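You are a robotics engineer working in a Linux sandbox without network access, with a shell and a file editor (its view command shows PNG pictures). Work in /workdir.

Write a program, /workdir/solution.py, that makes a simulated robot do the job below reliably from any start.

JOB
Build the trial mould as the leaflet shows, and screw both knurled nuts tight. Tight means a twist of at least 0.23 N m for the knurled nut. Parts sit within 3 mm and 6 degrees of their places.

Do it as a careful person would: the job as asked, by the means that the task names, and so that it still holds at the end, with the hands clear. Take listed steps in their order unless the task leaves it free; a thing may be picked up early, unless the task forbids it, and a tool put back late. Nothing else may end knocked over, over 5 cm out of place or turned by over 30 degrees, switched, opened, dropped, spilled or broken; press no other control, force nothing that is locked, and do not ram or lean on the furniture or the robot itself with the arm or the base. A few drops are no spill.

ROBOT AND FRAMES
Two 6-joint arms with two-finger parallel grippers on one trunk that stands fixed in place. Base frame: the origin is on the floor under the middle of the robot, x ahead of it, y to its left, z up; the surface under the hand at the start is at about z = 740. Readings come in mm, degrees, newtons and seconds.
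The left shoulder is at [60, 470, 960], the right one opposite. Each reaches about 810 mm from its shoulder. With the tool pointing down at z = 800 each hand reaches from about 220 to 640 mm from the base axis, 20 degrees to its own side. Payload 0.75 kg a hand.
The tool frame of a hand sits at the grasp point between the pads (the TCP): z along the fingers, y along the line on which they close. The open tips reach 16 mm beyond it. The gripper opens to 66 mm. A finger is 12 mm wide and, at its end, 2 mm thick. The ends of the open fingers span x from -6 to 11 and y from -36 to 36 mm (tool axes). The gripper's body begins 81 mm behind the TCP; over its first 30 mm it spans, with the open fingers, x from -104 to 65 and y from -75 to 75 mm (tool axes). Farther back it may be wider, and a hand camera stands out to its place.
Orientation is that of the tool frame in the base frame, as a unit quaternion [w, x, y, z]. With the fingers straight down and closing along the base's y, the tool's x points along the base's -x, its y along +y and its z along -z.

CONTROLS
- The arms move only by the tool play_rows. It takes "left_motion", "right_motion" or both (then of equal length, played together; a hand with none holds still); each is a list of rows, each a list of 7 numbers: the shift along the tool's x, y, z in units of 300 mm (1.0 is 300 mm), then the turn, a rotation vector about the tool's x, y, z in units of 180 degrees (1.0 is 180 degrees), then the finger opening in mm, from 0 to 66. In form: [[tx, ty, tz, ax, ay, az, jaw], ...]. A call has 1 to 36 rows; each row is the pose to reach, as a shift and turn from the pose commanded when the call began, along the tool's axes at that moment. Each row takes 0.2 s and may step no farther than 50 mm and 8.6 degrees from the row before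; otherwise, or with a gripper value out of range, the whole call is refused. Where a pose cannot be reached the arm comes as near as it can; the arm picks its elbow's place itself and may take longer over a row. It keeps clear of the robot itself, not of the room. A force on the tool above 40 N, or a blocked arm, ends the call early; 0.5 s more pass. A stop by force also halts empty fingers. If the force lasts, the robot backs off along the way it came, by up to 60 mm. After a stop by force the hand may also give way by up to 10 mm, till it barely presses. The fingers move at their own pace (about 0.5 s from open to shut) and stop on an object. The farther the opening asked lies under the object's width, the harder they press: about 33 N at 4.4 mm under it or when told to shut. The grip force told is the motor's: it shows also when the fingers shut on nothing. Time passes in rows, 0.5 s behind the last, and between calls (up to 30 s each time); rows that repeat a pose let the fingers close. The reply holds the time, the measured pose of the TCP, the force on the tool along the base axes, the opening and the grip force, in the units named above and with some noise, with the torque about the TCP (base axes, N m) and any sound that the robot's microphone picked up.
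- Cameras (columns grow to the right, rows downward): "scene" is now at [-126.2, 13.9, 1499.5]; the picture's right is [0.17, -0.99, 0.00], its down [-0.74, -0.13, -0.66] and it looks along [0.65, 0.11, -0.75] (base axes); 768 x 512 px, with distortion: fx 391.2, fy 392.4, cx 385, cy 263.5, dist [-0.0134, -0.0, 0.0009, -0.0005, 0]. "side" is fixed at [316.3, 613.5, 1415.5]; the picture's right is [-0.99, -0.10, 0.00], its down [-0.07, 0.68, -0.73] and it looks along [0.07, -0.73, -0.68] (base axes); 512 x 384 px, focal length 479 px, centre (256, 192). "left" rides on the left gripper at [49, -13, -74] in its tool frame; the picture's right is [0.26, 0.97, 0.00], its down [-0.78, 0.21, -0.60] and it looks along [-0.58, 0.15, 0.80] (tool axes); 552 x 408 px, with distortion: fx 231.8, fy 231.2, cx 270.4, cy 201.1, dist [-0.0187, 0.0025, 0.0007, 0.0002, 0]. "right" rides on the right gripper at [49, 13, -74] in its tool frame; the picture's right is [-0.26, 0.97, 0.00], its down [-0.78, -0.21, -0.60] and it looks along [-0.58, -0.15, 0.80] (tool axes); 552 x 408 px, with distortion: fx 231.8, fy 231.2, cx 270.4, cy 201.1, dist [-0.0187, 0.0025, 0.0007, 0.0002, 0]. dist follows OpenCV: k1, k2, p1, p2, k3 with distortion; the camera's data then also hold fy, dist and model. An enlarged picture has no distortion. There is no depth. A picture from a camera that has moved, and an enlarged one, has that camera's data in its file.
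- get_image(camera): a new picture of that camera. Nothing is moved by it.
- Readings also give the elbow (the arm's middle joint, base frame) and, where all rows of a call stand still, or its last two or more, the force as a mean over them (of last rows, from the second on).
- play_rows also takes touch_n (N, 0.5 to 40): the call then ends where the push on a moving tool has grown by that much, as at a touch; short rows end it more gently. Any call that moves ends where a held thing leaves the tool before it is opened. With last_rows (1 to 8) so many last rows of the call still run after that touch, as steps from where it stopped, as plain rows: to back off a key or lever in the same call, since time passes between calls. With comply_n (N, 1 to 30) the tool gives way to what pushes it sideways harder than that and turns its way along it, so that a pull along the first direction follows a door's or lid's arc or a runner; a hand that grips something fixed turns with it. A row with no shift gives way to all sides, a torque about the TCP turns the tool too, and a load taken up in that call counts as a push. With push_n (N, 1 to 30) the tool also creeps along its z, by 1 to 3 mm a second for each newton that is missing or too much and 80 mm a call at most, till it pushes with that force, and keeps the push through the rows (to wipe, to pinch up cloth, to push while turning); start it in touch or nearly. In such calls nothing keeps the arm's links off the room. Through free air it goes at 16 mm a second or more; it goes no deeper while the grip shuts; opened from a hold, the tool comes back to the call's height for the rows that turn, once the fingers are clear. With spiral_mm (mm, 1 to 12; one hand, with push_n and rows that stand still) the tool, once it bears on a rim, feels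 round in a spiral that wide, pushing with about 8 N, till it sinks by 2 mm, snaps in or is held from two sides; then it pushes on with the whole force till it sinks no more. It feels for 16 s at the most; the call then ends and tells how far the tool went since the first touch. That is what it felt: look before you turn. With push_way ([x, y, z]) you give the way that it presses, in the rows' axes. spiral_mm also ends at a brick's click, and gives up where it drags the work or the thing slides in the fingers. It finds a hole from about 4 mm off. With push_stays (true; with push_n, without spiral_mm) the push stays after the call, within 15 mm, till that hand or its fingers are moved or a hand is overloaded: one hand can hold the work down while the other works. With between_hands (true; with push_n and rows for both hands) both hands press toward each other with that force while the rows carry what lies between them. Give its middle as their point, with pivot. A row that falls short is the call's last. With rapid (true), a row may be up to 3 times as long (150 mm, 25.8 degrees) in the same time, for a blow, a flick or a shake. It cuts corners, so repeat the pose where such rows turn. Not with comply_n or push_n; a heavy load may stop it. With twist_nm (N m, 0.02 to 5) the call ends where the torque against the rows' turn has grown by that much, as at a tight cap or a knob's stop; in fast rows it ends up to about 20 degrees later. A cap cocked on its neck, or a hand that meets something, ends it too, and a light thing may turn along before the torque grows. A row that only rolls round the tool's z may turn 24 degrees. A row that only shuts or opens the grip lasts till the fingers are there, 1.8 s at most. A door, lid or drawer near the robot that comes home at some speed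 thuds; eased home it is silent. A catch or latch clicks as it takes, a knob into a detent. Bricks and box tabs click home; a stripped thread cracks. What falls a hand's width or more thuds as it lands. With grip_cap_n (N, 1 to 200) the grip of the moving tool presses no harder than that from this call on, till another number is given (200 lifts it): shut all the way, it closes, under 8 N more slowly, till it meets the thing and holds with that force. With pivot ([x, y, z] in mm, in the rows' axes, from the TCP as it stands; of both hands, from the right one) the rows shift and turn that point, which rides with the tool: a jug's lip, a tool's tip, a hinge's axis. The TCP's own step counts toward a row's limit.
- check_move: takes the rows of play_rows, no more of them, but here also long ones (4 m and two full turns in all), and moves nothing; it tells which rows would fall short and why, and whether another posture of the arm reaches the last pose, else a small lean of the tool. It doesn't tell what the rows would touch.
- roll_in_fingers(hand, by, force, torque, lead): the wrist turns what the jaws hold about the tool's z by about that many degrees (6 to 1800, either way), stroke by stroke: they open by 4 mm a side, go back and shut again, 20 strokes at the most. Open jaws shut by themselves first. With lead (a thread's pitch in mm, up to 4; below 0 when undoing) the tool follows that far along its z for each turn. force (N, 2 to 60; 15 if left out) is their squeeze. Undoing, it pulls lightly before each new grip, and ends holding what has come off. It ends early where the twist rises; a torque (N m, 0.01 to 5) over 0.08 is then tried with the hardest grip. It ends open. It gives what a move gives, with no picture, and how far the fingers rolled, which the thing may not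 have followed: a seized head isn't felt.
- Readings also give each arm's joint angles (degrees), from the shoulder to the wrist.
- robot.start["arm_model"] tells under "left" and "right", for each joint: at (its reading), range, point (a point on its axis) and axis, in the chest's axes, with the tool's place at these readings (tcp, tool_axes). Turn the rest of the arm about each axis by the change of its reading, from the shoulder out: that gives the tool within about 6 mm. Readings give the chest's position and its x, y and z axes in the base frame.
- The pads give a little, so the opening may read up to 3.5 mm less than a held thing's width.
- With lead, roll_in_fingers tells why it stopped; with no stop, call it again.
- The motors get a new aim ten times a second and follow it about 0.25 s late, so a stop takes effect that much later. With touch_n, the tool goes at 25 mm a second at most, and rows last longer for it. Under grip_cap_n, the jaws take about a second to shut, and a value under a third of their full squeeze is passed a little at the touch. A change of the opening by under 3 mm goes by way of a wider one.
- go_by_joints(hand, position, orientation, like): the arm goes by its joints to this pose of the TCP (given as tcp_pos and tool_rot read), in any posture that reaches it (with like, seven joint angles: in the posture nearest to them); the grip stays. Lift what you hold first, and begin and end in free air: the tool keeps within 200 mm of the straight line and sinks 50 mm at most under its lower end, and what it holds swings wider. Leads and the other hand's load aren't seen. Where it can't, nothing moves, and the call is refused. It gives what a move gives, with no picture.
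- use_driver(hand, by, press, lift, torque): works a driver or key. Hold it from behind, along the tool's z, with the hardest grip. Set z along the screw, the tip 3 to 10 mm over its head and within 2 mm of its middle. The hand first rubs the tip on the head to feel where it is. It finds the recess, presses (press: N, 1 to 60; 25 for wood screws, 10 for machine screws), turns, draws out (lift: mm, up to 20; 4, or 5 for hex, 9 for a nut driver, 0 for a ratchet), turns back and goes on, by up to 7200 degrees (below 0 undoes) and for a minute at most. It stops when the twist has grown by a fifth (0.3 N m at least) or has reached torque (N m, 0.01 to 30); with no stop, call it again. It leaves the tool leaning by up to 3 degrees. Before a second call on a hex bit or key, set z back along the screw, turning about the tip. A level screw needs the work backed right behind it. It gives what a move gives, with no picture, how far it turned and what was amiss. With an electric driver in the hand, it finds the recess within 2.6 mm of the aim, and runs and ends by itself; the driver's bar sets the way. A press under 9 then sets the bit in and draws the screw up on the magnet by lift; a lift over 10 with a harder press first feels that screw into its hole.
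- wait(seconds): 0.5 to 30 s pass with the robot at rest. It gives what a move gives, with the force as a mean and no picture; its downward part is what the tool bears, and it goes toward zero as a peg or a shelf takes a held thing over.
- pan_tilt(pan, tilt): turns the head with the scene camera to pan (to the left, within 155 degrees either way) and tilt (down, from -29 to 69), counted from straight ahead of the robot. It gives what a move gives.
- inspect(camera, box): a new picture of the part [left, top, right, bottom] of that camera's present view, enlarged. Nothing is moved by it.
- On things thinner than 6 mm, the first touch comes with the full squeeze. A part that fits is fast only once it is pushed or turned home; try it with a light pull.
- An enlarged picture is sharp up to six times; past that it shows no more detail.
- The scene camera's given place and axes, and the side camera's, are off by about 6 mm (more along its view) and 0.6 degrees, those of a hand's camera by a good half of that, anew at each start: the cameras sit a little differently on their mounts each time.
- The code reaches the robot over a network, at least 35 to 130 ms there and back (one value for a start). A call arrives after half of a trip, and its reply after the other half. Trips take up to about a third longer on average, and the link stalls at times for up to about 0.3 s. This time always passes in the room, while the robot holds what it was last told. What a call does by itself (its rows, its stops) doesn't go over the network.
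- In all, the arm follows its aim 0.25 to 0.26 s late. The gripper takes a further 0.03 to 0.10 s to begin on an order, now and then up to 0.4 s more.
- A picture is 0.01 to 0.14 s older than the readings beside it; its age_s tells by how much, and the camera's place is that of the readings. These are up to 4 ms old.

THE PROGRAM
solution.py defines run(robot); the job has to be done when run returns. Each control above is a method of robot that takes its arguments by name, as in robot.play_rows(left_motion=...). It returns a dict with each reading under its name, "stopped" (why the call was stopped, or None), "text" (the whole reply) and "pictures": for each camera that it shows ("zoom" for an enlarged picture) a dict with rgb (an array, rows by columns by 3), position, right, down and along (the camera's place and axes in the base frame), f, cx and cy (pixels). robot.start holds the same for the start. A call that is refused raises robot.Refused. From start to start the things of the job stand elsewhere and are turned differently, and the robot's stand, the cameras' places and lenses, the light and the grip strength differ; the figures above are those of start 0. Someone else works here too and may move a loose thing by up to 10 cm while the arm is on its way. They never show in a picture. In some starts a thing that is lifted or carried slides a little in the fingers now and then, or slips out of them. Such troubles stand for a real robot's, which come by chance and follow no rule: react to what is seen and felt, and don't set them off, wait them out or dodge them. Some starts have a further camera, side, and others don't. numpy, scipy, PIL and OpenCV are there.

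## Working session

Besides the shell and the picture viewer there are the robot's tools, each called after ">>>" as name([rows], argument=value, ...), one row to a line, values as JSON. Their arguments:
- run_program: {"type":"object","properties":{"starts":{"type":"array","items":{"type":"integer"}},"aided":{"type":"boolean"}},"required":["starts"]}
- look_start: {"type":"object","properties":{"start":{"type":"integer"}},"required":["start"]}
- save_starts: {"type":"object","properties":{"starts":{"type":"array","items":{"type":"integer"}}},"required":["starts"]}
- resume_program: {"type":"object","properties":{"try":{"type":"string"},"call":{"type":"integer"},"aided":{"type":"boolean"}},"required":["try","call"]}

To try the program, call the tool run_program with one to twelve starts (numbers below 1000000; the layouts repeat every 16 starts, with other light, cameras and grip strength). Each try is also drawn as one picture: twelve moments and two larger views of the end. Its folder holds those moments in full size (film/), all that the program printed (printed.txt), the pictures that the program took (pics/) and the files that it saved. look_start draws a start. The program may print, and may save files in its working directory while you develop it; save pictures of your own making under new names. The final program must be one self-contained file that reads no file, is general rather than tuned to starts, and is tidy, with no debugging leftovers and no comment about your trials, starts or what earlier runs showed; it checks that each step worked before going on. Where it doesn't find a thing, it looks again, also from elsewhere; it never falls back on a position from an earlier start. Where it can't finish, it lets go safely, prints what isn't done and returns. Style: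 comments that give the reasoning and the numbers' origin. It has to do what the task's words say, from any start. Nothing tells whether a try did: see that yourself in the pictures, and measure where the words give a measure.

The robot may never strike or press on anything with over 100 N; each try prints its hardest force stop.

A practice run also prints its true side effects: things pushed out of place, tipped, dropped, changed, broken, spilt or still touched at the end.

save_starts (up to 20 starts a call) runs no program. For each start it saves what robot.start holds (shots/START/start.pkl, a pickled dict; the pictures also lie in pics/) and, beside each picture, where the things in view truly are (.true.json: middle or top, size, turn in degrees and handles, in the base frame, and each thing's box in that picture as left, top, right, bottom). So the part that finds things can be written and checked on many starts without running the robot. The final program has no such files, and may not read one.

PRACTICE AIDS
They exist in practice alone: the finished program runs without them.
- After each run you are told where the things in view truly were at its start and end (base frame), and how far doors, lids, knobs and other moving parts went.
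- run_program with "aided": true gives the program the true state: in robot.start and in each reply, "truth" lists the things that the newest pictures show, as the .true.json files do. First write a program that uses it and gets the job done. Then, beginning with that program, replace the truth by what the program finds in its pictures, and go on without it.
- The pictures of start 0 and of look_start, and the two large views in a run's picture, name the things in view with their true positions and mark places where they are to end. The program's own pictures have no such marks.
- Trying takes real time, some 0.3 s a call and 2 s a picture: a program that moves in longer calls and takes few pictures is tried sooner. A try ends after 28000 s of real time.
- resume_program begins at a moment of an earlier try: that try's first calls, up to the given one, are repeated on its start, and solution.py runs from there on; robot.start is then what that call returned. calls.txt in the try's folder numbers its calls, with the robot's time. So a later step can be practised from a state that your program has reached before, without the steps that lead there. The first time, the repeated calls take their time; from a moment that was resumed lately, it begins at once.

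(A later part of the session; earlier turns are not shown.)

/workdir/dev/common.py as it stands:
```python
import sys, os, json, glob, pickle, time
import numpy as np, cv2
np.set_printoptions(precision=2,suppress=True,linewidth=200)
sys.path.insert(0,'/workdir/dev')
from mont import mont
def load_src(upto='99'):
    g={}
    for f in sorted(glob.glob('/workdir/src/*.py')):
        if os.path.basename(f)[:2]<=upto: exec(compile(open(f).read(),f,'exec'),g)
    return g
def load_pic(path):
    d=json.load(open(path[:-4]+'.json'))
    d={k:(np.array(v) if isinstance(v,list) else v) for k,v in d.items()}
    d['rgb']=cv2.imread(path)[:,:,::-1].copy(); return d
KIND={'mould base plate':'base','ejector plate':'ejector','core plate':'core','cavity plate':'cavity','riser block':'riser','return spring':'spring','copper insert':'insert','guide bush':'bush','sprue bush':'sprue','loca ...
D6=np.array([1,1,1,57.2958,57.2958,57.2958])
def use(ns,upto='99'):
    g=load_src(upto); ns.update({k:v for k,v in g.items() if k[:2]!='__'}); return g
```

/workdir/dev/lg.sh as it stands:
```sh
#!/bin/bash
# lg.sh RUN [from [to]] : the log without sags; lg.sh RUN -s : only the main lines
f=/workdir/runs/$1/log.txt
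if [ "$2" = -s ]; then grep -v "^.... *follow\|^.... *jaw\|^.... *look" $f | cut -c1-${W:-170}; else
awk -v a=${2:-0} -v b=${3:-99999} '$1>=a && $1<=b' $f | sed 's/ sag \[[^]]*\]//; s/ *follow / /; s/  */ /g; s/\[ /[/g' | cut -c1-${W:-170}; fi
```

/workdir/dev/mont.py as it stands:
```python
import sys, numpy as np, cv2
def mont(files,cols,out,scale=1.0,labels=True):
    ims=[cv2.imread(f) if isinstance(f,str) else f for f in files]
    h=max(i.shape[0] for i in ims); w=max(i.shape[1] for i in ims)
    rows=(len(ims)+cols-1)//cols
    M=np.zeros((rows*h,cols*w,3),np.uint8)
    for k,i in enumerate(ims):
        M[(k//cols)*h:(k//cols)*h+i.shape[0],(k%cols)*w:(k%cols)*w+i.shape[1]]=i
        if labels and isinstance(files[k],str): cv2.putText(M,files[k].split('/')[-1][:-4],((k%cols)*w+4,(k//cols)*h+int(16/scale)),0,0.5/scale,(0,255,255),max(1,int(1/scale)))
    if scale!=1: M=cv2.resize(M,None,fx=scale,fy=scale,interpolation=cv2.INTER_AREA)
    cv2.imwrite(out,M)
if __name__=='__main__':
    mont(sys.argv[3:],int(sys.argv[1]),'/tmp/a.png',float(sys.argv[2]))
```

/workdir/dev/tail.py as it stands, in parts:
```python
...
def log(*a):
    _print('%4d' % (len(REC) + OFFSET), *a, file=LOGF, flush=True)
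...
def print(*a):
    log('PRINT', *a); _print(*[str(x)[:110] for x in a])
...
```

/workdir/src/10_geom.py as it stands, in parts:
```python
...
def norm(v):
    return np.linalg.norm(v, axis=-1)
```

```bash
cd /workdir
for s in 0 2 3 4 6 7; do echo "== $s"; W=190 dev/lg.sh 023_start$s -s | grep -B2 -A3 "PRINT Look" | grep -v "^--" | cut -c1-130; grep TIGHTEN runs/023_start$s/log.txt | cut -c1-200; done | head -120
```

```text
== 0
 120   sunk spring from [ 0.5  0.3 18.8] short 0.0 [ 0.5  0.5 -0.4  0.3  0.  -0.3]
 124   on pins 0.72 [-0.6 -1.2  3.1  0.6 -0.5 -0. ]
 124 PRINT Looking again: the return spring isn't seen on its seat.
 124 SURVEY []
 127   surveyed []
 127 CARRY spring to [ 340. -100.]
 161   sunk spring from [ 0.6  0.2 21.2] short 0.0 [ 0.3  0.6 -1.2  0.  -0.1 -0.1]
 165   on pins 0.68 [-0.2 -0.9  3.2  0.5 -0.5 -0. ]
 165 PRINT Looking again: the return spring isn't seen on its seat.
 165 SURVEY []
 168   surveyed []
 168 CARRY spring to [ 340. -100.]
 197   sunk spring from [ 0.1  0.9 20.8] short 7.7 [ 0.8  1.   7.   0.3 -0.2 -0.2]
 201   on pins 0.70 [-0.5 -0.9  3.8  0.7 -0.6  0. ]
 201 PRINT Looking again: the return spring isn't seen on its seat.
 201 SURVEY []
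 204   surveyed []
 204 PICK right spring tilt 0 at [ 422.7 -147.4  798.3]
 422 CARRY cavity to [330.   0.]
 422 PICK left cavity tilt 0 at [522.8 197.  759.5]
 425 PRINT Looking again: not where it was: cavity.
 425 SURVEY ['cavity']
 428   find cavity 0.87 [474.8 173.8 740. ] 0
 428   surveyed []
 665   TIGHTEN True idle 0.11 roll 23 14 31 34 35 35 40 41 43 53
 762   TIGHTEN True idle 0.12 roll 36 28 30 33 32 30 34 37 39 39 37 38 41 47 49 45 51
== 2
 256 CARRY core to [330.  10.]
 256 PICK left core tilt 0 at [485.2 158.3 759.5]
 259 PRINT Looking again: not where it was: ring.
 259 SURVEY ['ring']
 262   find ring 0.88 [ 362.1 -174.   740. ] 0
 262   surveyed []
 658   TIGHTEN True idle 0.11 roll 69 24 29 33 35 32 40 36 38 43 44 37 39 41 43 39 37 9 15 22 37 28 21 24 22 24 29 30 33 18 46 46 51
 777   TIGHTEN True idle 0.11 roll 54 28 33 23 26 21 22 21 25 27 10 14 8 17 5 29 31 32 41 36 38 38 41 41 44 41 47 43 50
== 3
 147 FIT right ejector
 148 play_rows {} STOP stopped in row 1 (right hand): the held thing left the tool; the commanded pose is now the measured one | r
 148 PRINT Looking again: the right arm stopped in row 1 (right hand): the held thing left the tool; the commanded pose is now the
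 148 SURVEY []
 157   on pins 0.29 [ 1.2 -1.4 41.1 -0.9 -0.2 -0.6]
 157   find ejector 0.83 [ 326.1 -106.4  740. ] 0
 292 PICK right insert tilt 12 at [ 400.3 -136.   770.9]
 300 play_rows {} STOP stopped in row 3 (right hand): the held thing left the tool; the commanded pose is now the measured one | r
 300 PRINT Looking again: the right arm stopped in row 3 (right hand): the held thing left the tool; the commanded pose is now the
 300 SURVEY []
 306   find insert 0.79 [ 372.3 -260.7  740. ] 0
 306   surveyed []
 438 FIT right cavity
 439 play_rows {} STOP stopped in row 6 (right hand): the held thing left the tool; the commanded pose is now the measured one | r
 439 PRINT Looking again: the right arm stopped in row 6 (right hand): the held thing left the tool; the commanded pose is now the
 439 SURVEY []
 448   on pins 0.37 [-2.6 -0.9  4.5  0.9 -0.8 -0.4]
 448   surveyed []
 448 PICK right cavity tilt 0 at [ 473.9 -204.9  830. ]
 450 PRINT Looking again: not where it was: cavity.
 450 SURVEY ['cavity']
 453   find cavity 0.88 [ 382.3 -170.2  740. ] 0
 453   surveyed []
 687   TIGHTEN True idle 0.10 roll 21 16 35 41 41 39 43 46 42 46 51
 785   TIGHTEN True idle 0.11 roll 41 14 31 32 39 35 40 37 44 37 45 46 40 50 52
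== 4
 689   TIGHTEN True idle 0.10 roll 93 23 24 22 24 17 19 15 12 14 8 12 15 21 24 24 32 35 32 30 36 36 38 36 38 38 37 33 39 40 4 12 23 25 17 21 23 23 25 26 28 21 18 32 44 43 41 47 46
 818   TIGHTEN True idle 0.08 roll 69 14 29 33 30 34 24 31 33 32 27 25 22 32 31 36 37 33 38 26 18 19 19 23 25 27 27 17 40 42 42 44
== 6
 312   PECK off [-0.8 -2.  -0.6 -0.3  0.  -0.1]
 313   STIR 5 at 52.1 moved [-0.5  0.4  0.4 -0.4 -0.4 -0.6]
 314 PRINT Looking again: the core plate stuck 4.2 mm short.
 314 SURVEY []
 322   surveyed []
 322 PICK left core tilt 0 at [419.3 392.6 759.5]
 488 FIT left bush
 489 play_rows {} STOP stopped in row 3 (left hand): the held thing left the tool; the commanded pose is now the measured one | le
 489 PRINT Looking again: the left arm stopped in row 3 (left hand): the held thing left the tool; the commanded pose is now the m
 489 SURVEY []
 498   on pins 0.25 [ 0.9 -0.2 10.3 -0.2  0.2  0. ]
 498   find bush 0.82 [486.6 122.1 740. ] 0
 722   TIGHTEN True idle 0.11 roll 41 30 32 32 36 31 31 28 25 23 24 22 20 12 12 10 17 23 39 40 45 44 42 47 47
 852   TIGHTEN True idle 0.10 roll 62 28 34 36 33 34 41 42 41 41 33 40 33 35 30 26 23 21 17 15 11 11 24 32 37 47 46 41
== 7
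 163   sunk spring from [ 0.3  0.  19.4] short 8.5 [ 0.1  0.4  9.5  0.   0.  -0.1]
 167   on pins 0.71 [ 0.   0.7  3.3 -0.2 -0.1  0. ]
 167 PRINT Looking again: the return spring isn't seen on its seat.
 167 SURVEY []
 170   surveyed []
 170 PICK left spring tilt 0 at [479.5 194.  797.8]
 705   TIGHTEN True idle 0.15 roll 65 14 35 35 37 40 40 45 45 44 45 40 40 33 41 31 34 26 27 13 12 26 21 37 35 46 47 51 62
 835   TIGHTEN True idle 0.11 roll 56 19 32 35 29 35 39 41 37 46 45 26 34 42 36 36 37 31 29 26 29 17 18 19 23 39 49 48 50
```

View /workdir/runs/023_start3/film.png

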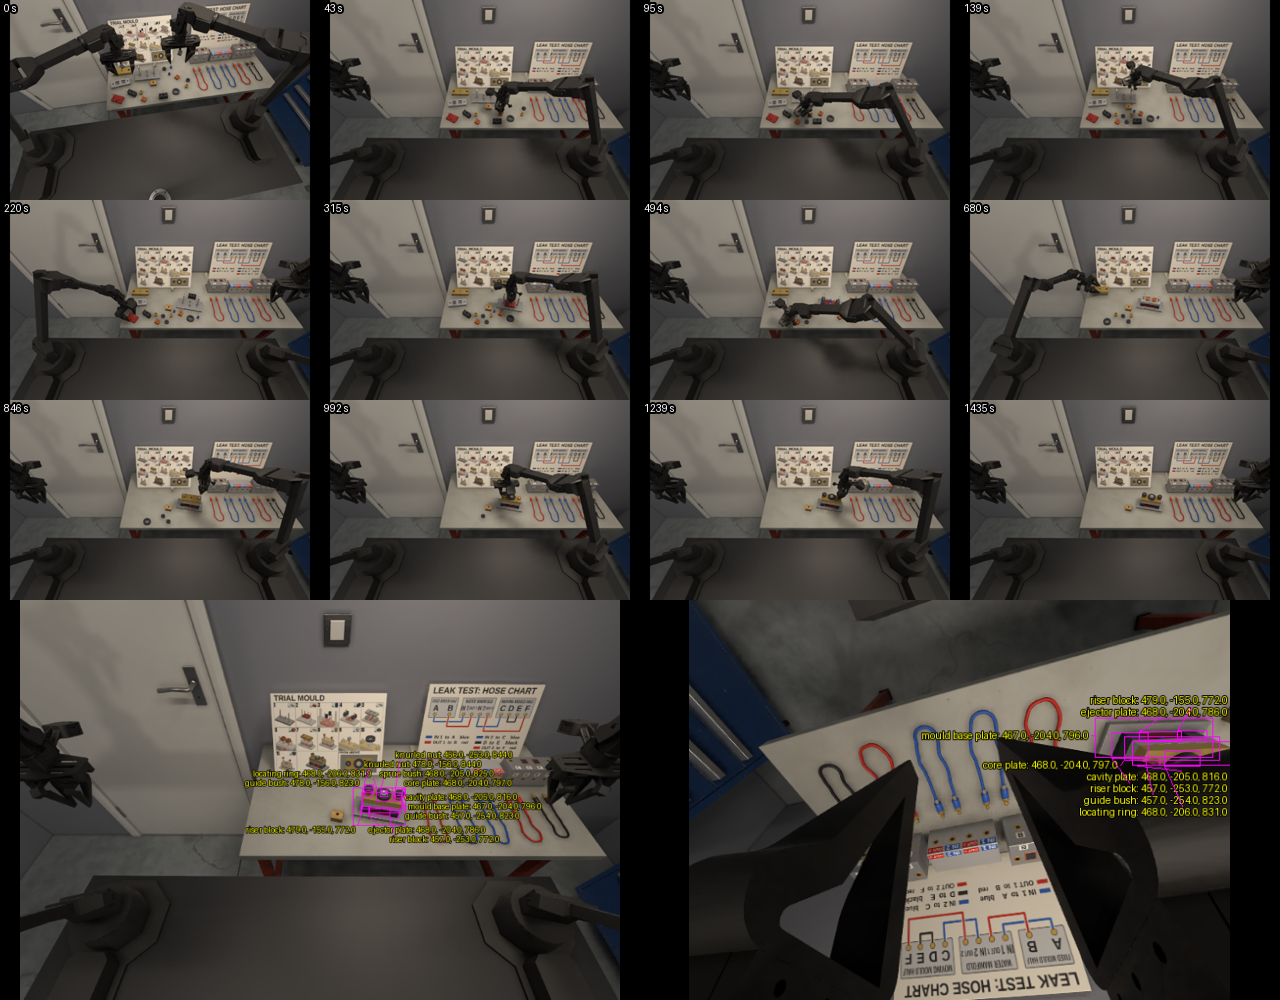

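```bash
cd /workdir; cat > dev/stats.py <<'E'
import sys,re,glob,collections,numpy as np
pins=collections.defaultdict(list); pecks=collections.defaultdict(list); sunk=collections.defaultdict(list); held=collections.defaultdict(list); grips=[]
for f in sorted(sum((glob.glob('/workdir/runs/%s*/log.txt'%a) for a in sys.argv[1:]),[])):
    kind=None; n=0; sv=False
    for l in open(f):
        w=l.split()
        if len(w)<2: continue
        if w[1]=='PICK': kind=w[3]; n=0; sv=False
        if w[1]=='SURVEY': sv=True
        if w[1]=='STIR': n+=1
        nums=lambda s:[float(x) for x in re.findall(r'-?\d+\.?\d*',s)]
        if w[1]=='sunk': pecks[kind].append(n); v=nums(l.split('short')[1]); sunk[kind].append(v[3]-v[0])
        if w[1]=='on' and not sv: v=nums(l.split('pins')[1]); pins[kind].append((v[0],v[3]))
        if w[1]=='look' and 'held' in l:
            held[kind].append(nums(l.split('held')[1])[0]); g=nums(l.split('grip')[1].split('held')[0])
            if np.linalg.norm(g[:3])>3 or np.linalg.norm(g[3:])>4: grips.append((f.split('/')[-2],w[0],kind,g,held[kind][-1]))
for k in pins:
    p=np.array(pins[k]); print('%-8s share %.2f..%.2f dz %.1f %.1f %.1f | sunk %.1f..%.1f | held %.2f %.2f | stirs'%(k,p[:,0].min(),p[:,0].max(),p[:,1].min(),np.median(p[:,1]),p[:,1].max(),min(sunk[k]),max(sunk[k]),min(held[k]),np.median(held[k])),sorted(pecks[k])[::-1][:10],len(pecks[k]))
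for g in grips[:14]: print(g)
E
python dev/stats.py 023; grep -il "sound" runs/023*/log.txt; W=150 dev/lg.sh 023_start6 225 262 | grep -v "^ *[0-9]* l [0-9]" | head -30
```

```text
ejector  share 0.70..0.77 dz -0.0 0.1 0.3 | sunk -1.0..1.6 | held 0.80 0.83 | stirs [0, 0, 0, 0, 0, 0] 6
spring   share 0.67..0.77 dz 0.1 2.7 3.8 | sunk -1.2..1.3 | held 0.57 0.65 | stirs [0, 0, 0, 0, 0, 0, 0, 0, 0, 0] 16
riser    share 0.67..0.77 dz -0.8 0.0 0.3 | sunk -1.1..0.6 | held 0.65 0.80 | stirs [1, 1, 1, 1, 1, 1, 0, 0, 0, 0] 12
core     share 0.80..0.86 dz 0.2 0.5 0.8 | sunk 0.4..1.4 | held 0.83 0.88 | stirs [1, 1, 1, 0, 0, 0] 6
insert   share 0.74..0.83 dz -0.6 0.6 2.0 | sunk -1.0..0.8 | held 0.63 0.78 | stirs [1, 0, 0, 0, 0, 0, 0, 0, 0, 0] 12
cavity   share 0.85..0.88 dz -0.0 0.3 0.7 | sunk 0.3..1.6 | held 0.84 0.90 | stirs [3, 2, 1, 1, 1, 0] 6
bush     share 0.52..0.76 dz -2.8 0.6 2.3 | sunk -0.9..1.7 | held 0.63 0.72 | stirs [6, 3, 1, 1, 1, 1, 0, 0, 0, 0] 12
sprue    share 0.57..0.69 dz -0.7 1.6 2.6 | sunk 0.1..1.4 | held 0.50 0.66 | stirs [1, 1, 0, 0, 0, 0] 6
ring     share 0.67..0.73 dz 0.4 0.7 0.7 | sunk -0.2..1.7 | held 0.56 0.70 | stirs [2, 0, 0, 0, 0, 0] 6
nut      share 0.52..0.64 dz -0.7 0.4 1.4 | sunk -0.7..1.6 | held 0.55 0.66 | stirs [1, 1, 1, 0, 0, 0, 0, 0, 0, 0] 12
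('023_start6', '142', 'spring', [0.7, -0.0, -1.7, 0.0, 5.7, -0.0], 0.62)
('023_start7', '367', 'insert', [-0.6, -0.1, 3.3, 0.1, 0.9, -0.2], 0.84)
('023_start7', '605', 'nut', [0.7, -0.0, 0.5, 0.0, 4.6, 0.0], 0.74)
 225 FIT left core
 227 look l innov [-0.5 0.1 0.2 -0. 0.1 0.1] grip [0. 0.1 0.3 0.2 0.4 0.1] held 0.86/438 ca92/209 BA55/150 ri77/12 in70/113 nu82/19 nu64/33 bu78/36 EJ
 229 look l innov [0.1 -0.1 0.1 -0. -0. -0.1] grip [0. 0. 0. 0. 0. -0.] held 0.84/439 ca89/106 bl79/88 in72/137 in73/89 nu65/34 bu76/33
 232 look l innov [0.1 -0.2 -0.1 0. 0. 0.1] grip [-0. 0. -0. 0. -0. -0.] held 0.83/439 ca89/116 bl78/93 in67/147 in71/78 nu61/36 bu80/34
 241 STIR 5 at 52.7 moved [0.7 -0.1 -0.4 -0.4 -0.4 0. ]
 243 PECK off [0.2 -0.3 -0.4 -0.1 0. -0. ]
 244 STIR 5 at 52.3 moved [-0.3 -0.2 0. -0.5 -0.5 -0.1]
 246 PECK off [0.2 0.2 -0.3 -0.2 -0.3 -0. ]
 247 STIR 5 at 52.4 moved [-0.2 -0.3 -0.3 -0.5 -0.2 -0.1]
 249 PECK off [0.1 -0.8 -0.5 -0.3 -0.1 0.1]
 250 STIR 5 at 52.2 moved [-0.5 0.2 0. -0.4 0. -0.3]
 252 PECK off [0.8 0.1 -0.4 -0.1 -0.3 0.2]
 253 STIR 5 at 52.3 moved [0. 0.1 0. -0.5 -0.5 -0.5]
 255 PECK off [-0.6 0.1 -0.7 -0.1 -0.1 0.1]
 256 STIR 5 at 52.0 moved [-0.1 0.1 0.3 -0.5 -0.3 -0.6]
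 258 PECK off [0.1 -1. -0.6 -0.1 -0.4 0.2]
 259 STIR 5 at 52.1 moved [0.2 -0.2 0.2 -0.3 -0.5 -0.2]
 261 PECK off [-0.2 0.9 -0.5 -0. -0. 0.3]
 262 STIR 5 at 52.2 moved [0.3 0.3 0.2 -0.4 -0.3 -0.3]
```

```bash
cd /workdir; cat > dev/tr.py <<'E'
# tr.py RUN name from to : truth of a named thing over calls (only where it changes)
import sys,pickle
st,rec,_,off=pickle.load(open('/workdir/runs/%s/rec.pkl'%sys.argv[1],'rb')); last=None
for i,(n,k,r) in enumerate(rec,off+1):
    if int(sys.argv[3])<=i<=int(sys.argv[4]) and isinstance(r,dict) and 'truth' in r:
        t=[(t['name'][:7],[int(x) for x in t['centre']],int(t['yaw']),t.get('tilt')) for t in r['truth'] if any(a in t['name'] for a in sys.argv[2].split(','))]
        if t!=last and t: print(i,' '.join('%s%s y%d t%s'%x for x in t))
        last=t or last
E
python dev/tr.py 023_start6 core,spring 232 246; python dev/tr.py 023_start6 core,spring 308 314 | tail -2;  python dev/tr.py 023_start6 core,spring 335 350 | tail -4; W=110 dev/lg.sh 023_start6 233 241; python dev/mont.py 2 0.6 runs/023_start6/v0232.jpg runs/023_start0/v0124.jpg
```

```text
232 core pl[513, 272, 863] y-66 t0 return [498, 265, 778] y-34 t0 return [527, 277, 778] y0 t0
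233 core pl[513, 272, 855] y-66 t0 return [498, 265, 778] y-34 t0 return [527, 277, 778] y0 t0
234 core pl[513, 272, 841] y-66 t1 return [498, 265, 778] y-34 t0 return [527, 277, 778] y0 t0
235 core pl[512, 272, 831] y-66 t1 return [498, 265, 778] y-34 t0 return [527, 277, 778] y0 t0
236 core pl[512, 272, 822] y-66 t1 return [498, 265, 778] y-34 t0 return [527, 277, 778] y0 t0
237 core pl[512, 272, 815] y-66 t1 return [498, 265, 778] y-34 t0 return [527, 277, 778] y0 t0
238 core pl[512, 271, 806] y-66 t1 return [498, 265, 778] y-34 t0 return [527, 277, 778] y0 t0
239 core pl[512, 272, 798] y-66 t0 return [498, 265, 778] y-34 t0 return [527, 277, 778] y0 t0
240 core pl[512, 271, 797] y-66 t0 return [498, 265, 778] y-34 t0 return [527, 277, 778] y0 t0
241 core pl[513, 271, 797] y-66 t1 return [498, 265, 778] y-34 t0 return [527, 277, 778] y0 t0
243 core pl[513, 271, 797] y-66 t0 return [498, 265, 778] y-34 t0 return [527, 277, 778] y0 t0
244 core pl[513, 271, 797] y-66 t1 return [498, 265, 778] y-34 t0 return [527, 277, 778] y0 t0
246 core pl[513, 271, 797] y-66 t0 return [498, 265, 778] y-34 t0 return [527, 277, 778] y0 t0
313 core pl[513, 272, 798] y-66 t1 return [498, 265, 778] y-34 t0 return [527, 277, 778] y0 t0
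314 core pl[513, 272, 797] y-66 t0 return [498, 265, 778] y-34 t0 return [527, 277, 778] y0 t0
344 core pl[513, 271, 808] y-66 t0 return [498, 265, 778] y-34 t0 return [527, 277, 778] y0 t0
345 core pl[513, 271, 798] y-66 t0 return [498, 265, 778] y-34 t0 return [527, 277, 778] y0 t0
346 core pl[512, 272, 798] y-66 t1 return [498, 265, 778] y-34 t0 return [527, 277, 778] y0 t0
347 core pl[512, 272, 797] y-66 t0 return [498, 265, 778] y-34 t0 return [527, 277, 778] y0 t0
 233 l 4 to [515. 272. 867.] miss [0.1 -0.4 0.6 -0. 0. -0. ] F [0.7 -1. 0.4] w 56.1
 234 l 4 to [515. 272. 857.] miss [0. 0.1 -0.3 -0. 0. -0. ] F [1.7 -0.8 -0.2] w 55.7
 235 l 4 to [514. 272. 848.] miss [-0.5 -0.1 -1. -0. 0.2 0.1] F [0.8 -1.1 -0.2] w 55.7
 236 l 4 to [514. 272. 839.] miss [-0.1 0.1 0.6 -0. 0. -0. ] F [0.3 0.5 0. ] w 55.7
 237 l 4 to [515. 272. 832.] miss [0.2 -0.1 1.5 -0.1 -0.1 -0. ] F [1. -1.9 -0.2] w 55.7
 238 l 4 to [515. 272. 822.] miss [0.2 -0.1 -0.4 0.1 -0.1 -0. ] F [0.9 -0.1 0.6] w 55.7
 239 l 4 to [514. 272. 814.] miss [-0.3 0.1 0.5 -0.1 0.1 -0. ] F [2.9 -1.4 1.6] w 55.7
 240 l 4 to [515. 272. 814.] miss [0.4 -0.2 8.5 -0. -0.2 -0. ] F [-1.5 1.3 13.6] w 55.7
 241 l 10 to [516. 272. 813.] miss [0.8 -5. 3.6 -0.4 -0.4 -0. ] F [7.1 -5.6 -0.8] w 55.7
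 241 STIR 5 at 52.7 moved [0.7 -0.1 -0.4 -0.4 -0.4 0. ]
```

View /tmp/a.png

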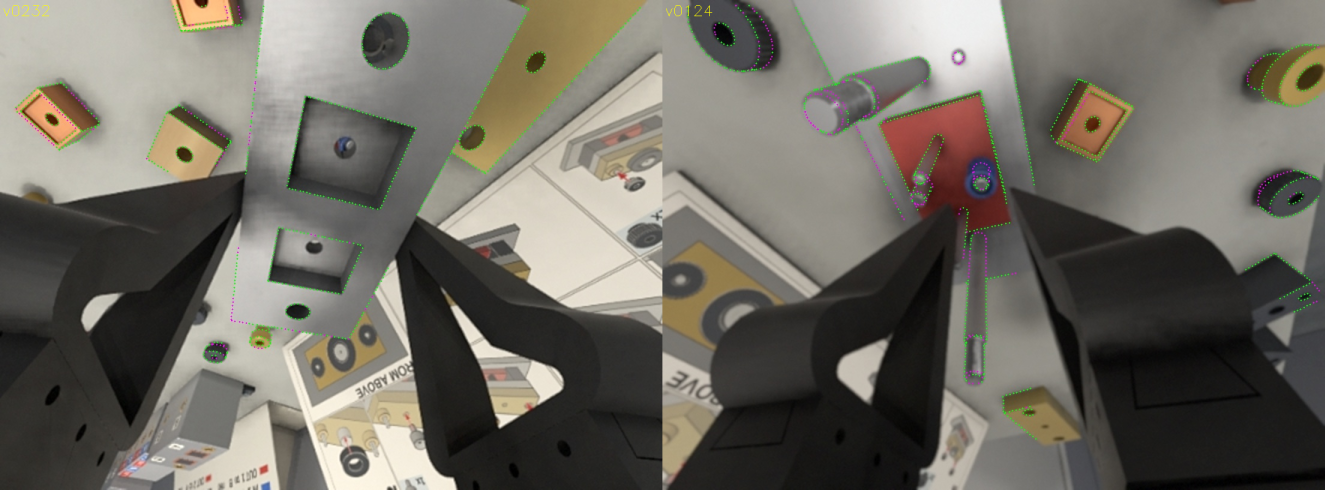

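```bash
cd /workdir; sed -n '/^class Free/,$p' src/30_view.py; grep -n "^def \|^class \|    def " src/10_geom.py src/20_shape.py src/40_kin.py | cut -d: -f3- | tr '\n' ';'; echo; cat dev/t_plan.py | head -50
```

```text
class Free:
    """Bodies and views that a fit may move as one. spread is how far off they
    may be: three shifts (mm) and three turns (degrees) about a point, along
    the given axes; or a covariance of these, in mm and radians."""

    def __init__(self, members, about, spread, axes=np.eye(3)):
        self.members, self.about = members, np.array(about, float)
        if np.ndim(spread) == 2:
            self.basis = np.linalg.cholesky(spread)
        else:
            self.basis = np.kron(np.eye(2), axes) * np.r_[spread[:3], np.radians(spread[3:])]
        self.moved = np.zeros(6)        # in units of the spread

    def sign(self, trace):
        return (any(m is trace.body for m in self.members)
                - any(m is trace.view for m in self.members))

    def move(self, by):
        self.moved += by
        step = self.basis @ by
        for member in self.members:
            member.pose = nudged(member.pose, step, self.about)
        self.about = self.about + step[:3]


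def coarse_fit(traces, free, slack, tries=3000):
    """Moves free to where most edges agree, out of many poses drawn from
    within twice its spread; slack is the finest step, in pixels."""
    traces = [t for t in traces if len(t)]
    stride = max(1, sum(map(len, traces)) // 400)
    parts = []
    for t in traces:
        _, uv, normals = t.pixels()
        J = free.sign(t) * t.motion(free.about) @ free.basis
        parts.append((t.view, uv[::stride], normals[::stride], J[::stride]))
    if not parts:
        return
    travel = np.sqrt(np.mean(np.concatenate([J for *_, J in parts]) ** 2, (0, 1)) * 2).max()
    random = np.random.default_rng(0)
    best, width = np.zeros((1, 6)), 2.0
    # Each round keeps the best few, and looks closer around them.
    while True:
        loose = max(slack, min(int(width * travel / 8), 8))
        poses = best[np.arange(tries) % len(best)] + random.uniform(-width, width, (tries, 6))
        poses[:len(best)] = best
        score = sum(view.edge_score(uv + np.einsum("nik,tk->tni", J, poses), normals,
                                    loose).sum(1) for view, uv, normals, J in parts)
        score = score / sum(len(uv) for _, uv, *_ in parts) - 0.002 * (poses ** 2).sum(1)
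        best = poses[np.argsort(-score)[:12]]
        if width * travel < 3 * slack:
            break
        width /= 2.5
    free.move(best[0])


def fine_fit(pairs, frees, others, slack=1.5):
    """Least squares on the edges of the (view, body) pairs, which lie within
    about slack mm of their places. Returns the spread that is left, as a
    covariance in units of the frees' own."""
    unknowns = 6 * len(frees)
    weight = np.eye(unknowns)
    for mm in (slack, slack / 2, slack / 4, 0.2):
        traces = [t for t in (Trace(v, b, others) for v, b in pairs) if len(t)]
        if not traces:
            break
        rows, wheres, sures, widths, noises = [], [], [], [], []
        for t in traces:
            X, uv, normals = t.pixels()
            scale = t.view.scale(X)
            width = np.hypot(0.7, mm * scale)
            where, sure = t.view.edges_near(uv, normals, int(2.5 * np.median(width)) + 2)
            J = np.zeros((len(t), unknowns))
            for i, free in enumerate(frees):
                if free.sign(t):
                    J[:, 6 * i:6 * i + 6] = free.sign(t) * np.einsum(
                        "ni,nik->nk", normals, t.motion(free.about)) @ free.basis
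            rows.append(J), wheres.append(where), sures.append(sure), widths.append(width)
            # Neighbouring samples err alike, so each counts as a coarse one.
            noises.append(np.hypot(1.0, 0.4 * scale))
        J, where, sure = np.vstack(rows), np.vstack(wheres), np.vstack(sures)
        width, noise = np.concatenate(widths)[:, None], np.concatenate(noises)
        moved = np.concatenate([f.moved for f in frees])
        step = np.zeros(unknowns)
        for _ in range(8):
            # Each edge found pulls by its chance of being the true one.
            chance = sure * np.exp(-0.5 * ((where - (J @ step)[:, None]) / width) ** 2)
            total = chance.sum(1) + 1e-9
            aim = (chance * where).sum(1) / total
            w = total / (total + 0.3) / noise ** 2
            weight = (J.T * w) @ J + np.eye(unknowns)
            step = np.linalg.solve(weight, (J.T * w) @ aim - moved)
        for i, free in enumerate(frees):
            free.move(step[6 * i:6 * i + 6])
    return np.linalg.inv(weight)
def rot(vec):;def rotvec(R):;def turn(axis, degrees):;def frame(R=None, p=(0, 0, 0)):;def upright(x, y, z, yaw=0.0):;def inv(T):;def apply(T, P):;def shifted(T, d):;def raised(T, mm):;def nudged(T, step, about):;def gap(A, B):;def yaw_of(T):;def lean_of(T):;def wrap(angle, period=360.0):;def unit(v):;def norm(v):;def rectangle(x0, x1, y0, y1, z):;def box(x0, x1, y0, y1, z0, z1):;def circle(x, y, r, z, n):;class Shape:;    def __init__(self, blocks=(), turned=(), circles=(), rectangles=(), sunk=0.0):;    def _line(self, a, b):;    def _circle(self, x, y, r, z):;    def edges(self, eye):;    def hides(self, P, eye, grow):;def forward(shoulder, q):;def stretch(shoulder, T):;def inverse(shoulder, T):;def jacobian(shoulder, q):;
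import sys; sys.path.insert(0,'/workdir/dev')
from common import *
import t_map
g=load_src('60'); exec('class Hands: pass\n'+open('/workdir/src/80_job.py').read(),g); globals().update({k:v for k,v in g.items() if k[:2]!='__'})
class FA(Arm):
    def __init__(s,side): s.shoulder=np.array([60,470.*side,960]); s.hand='LR'[side<0]; s.side=side
ORDER='ejector spring spring riser riser core insert insert cavity bush bush sprue ring nut nut'.split()
ims=[]
class F(Job):
    def __init__(s,b): s.bench=b; s.arms=[FA(1),FA(-1)]; s.log=[]; s.n=0
    def carry(s,p,sh): s.n+=1; s.log.append('%s%s(%d,%.0f)'%(sh.arm.hand,p.kind[:4],round(180-lean_of(sh.hold.tool)),sh.cost)); p.pose=sh.pose
    def tow(s,p,t):
        s.log.append('TOW%s%s%d'%(t.arm.hand,p.kind[:3],8*len(t.poses)))
        if p.kind=='base': ims.append(t_map.show(s.bench,footprint([Body(p.shape,T) for T in t.poses])))
        p.pose=t.poses[-1]
for s in map(int,sys.argv[1:]):
    b0,v=t_map.get(s); b=Bench(); b.__dict__.update(b0.__dict__); b.parts=[Part(p.kind,p.pose) for p in b.parts]; b.mould=b.of_kind('base'); t0=time.time(); J=F(b)
    try:
        for i in range(15):
            if J.base_in_reach(): break
        else: raise Trouble('loop base')
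        for k in ORDER:
            p=min([q for q in b.loose if q.kind==k],key=lambda q:J.builder.distance(q.place))
            for i in range(8):
                if J.fitting_hold(p): break
            else: J.log.append('??'+k)
            b.parts.remove(p)
    except Trouble as e: J.log.append('!! '+str(e))
    print(s,'%.0fs'%(time.time()-t0),J.n,' '.join(J.log))
mont(ims,4,'/tmp/a%s.png'%sys.argv[1],0.48)
```

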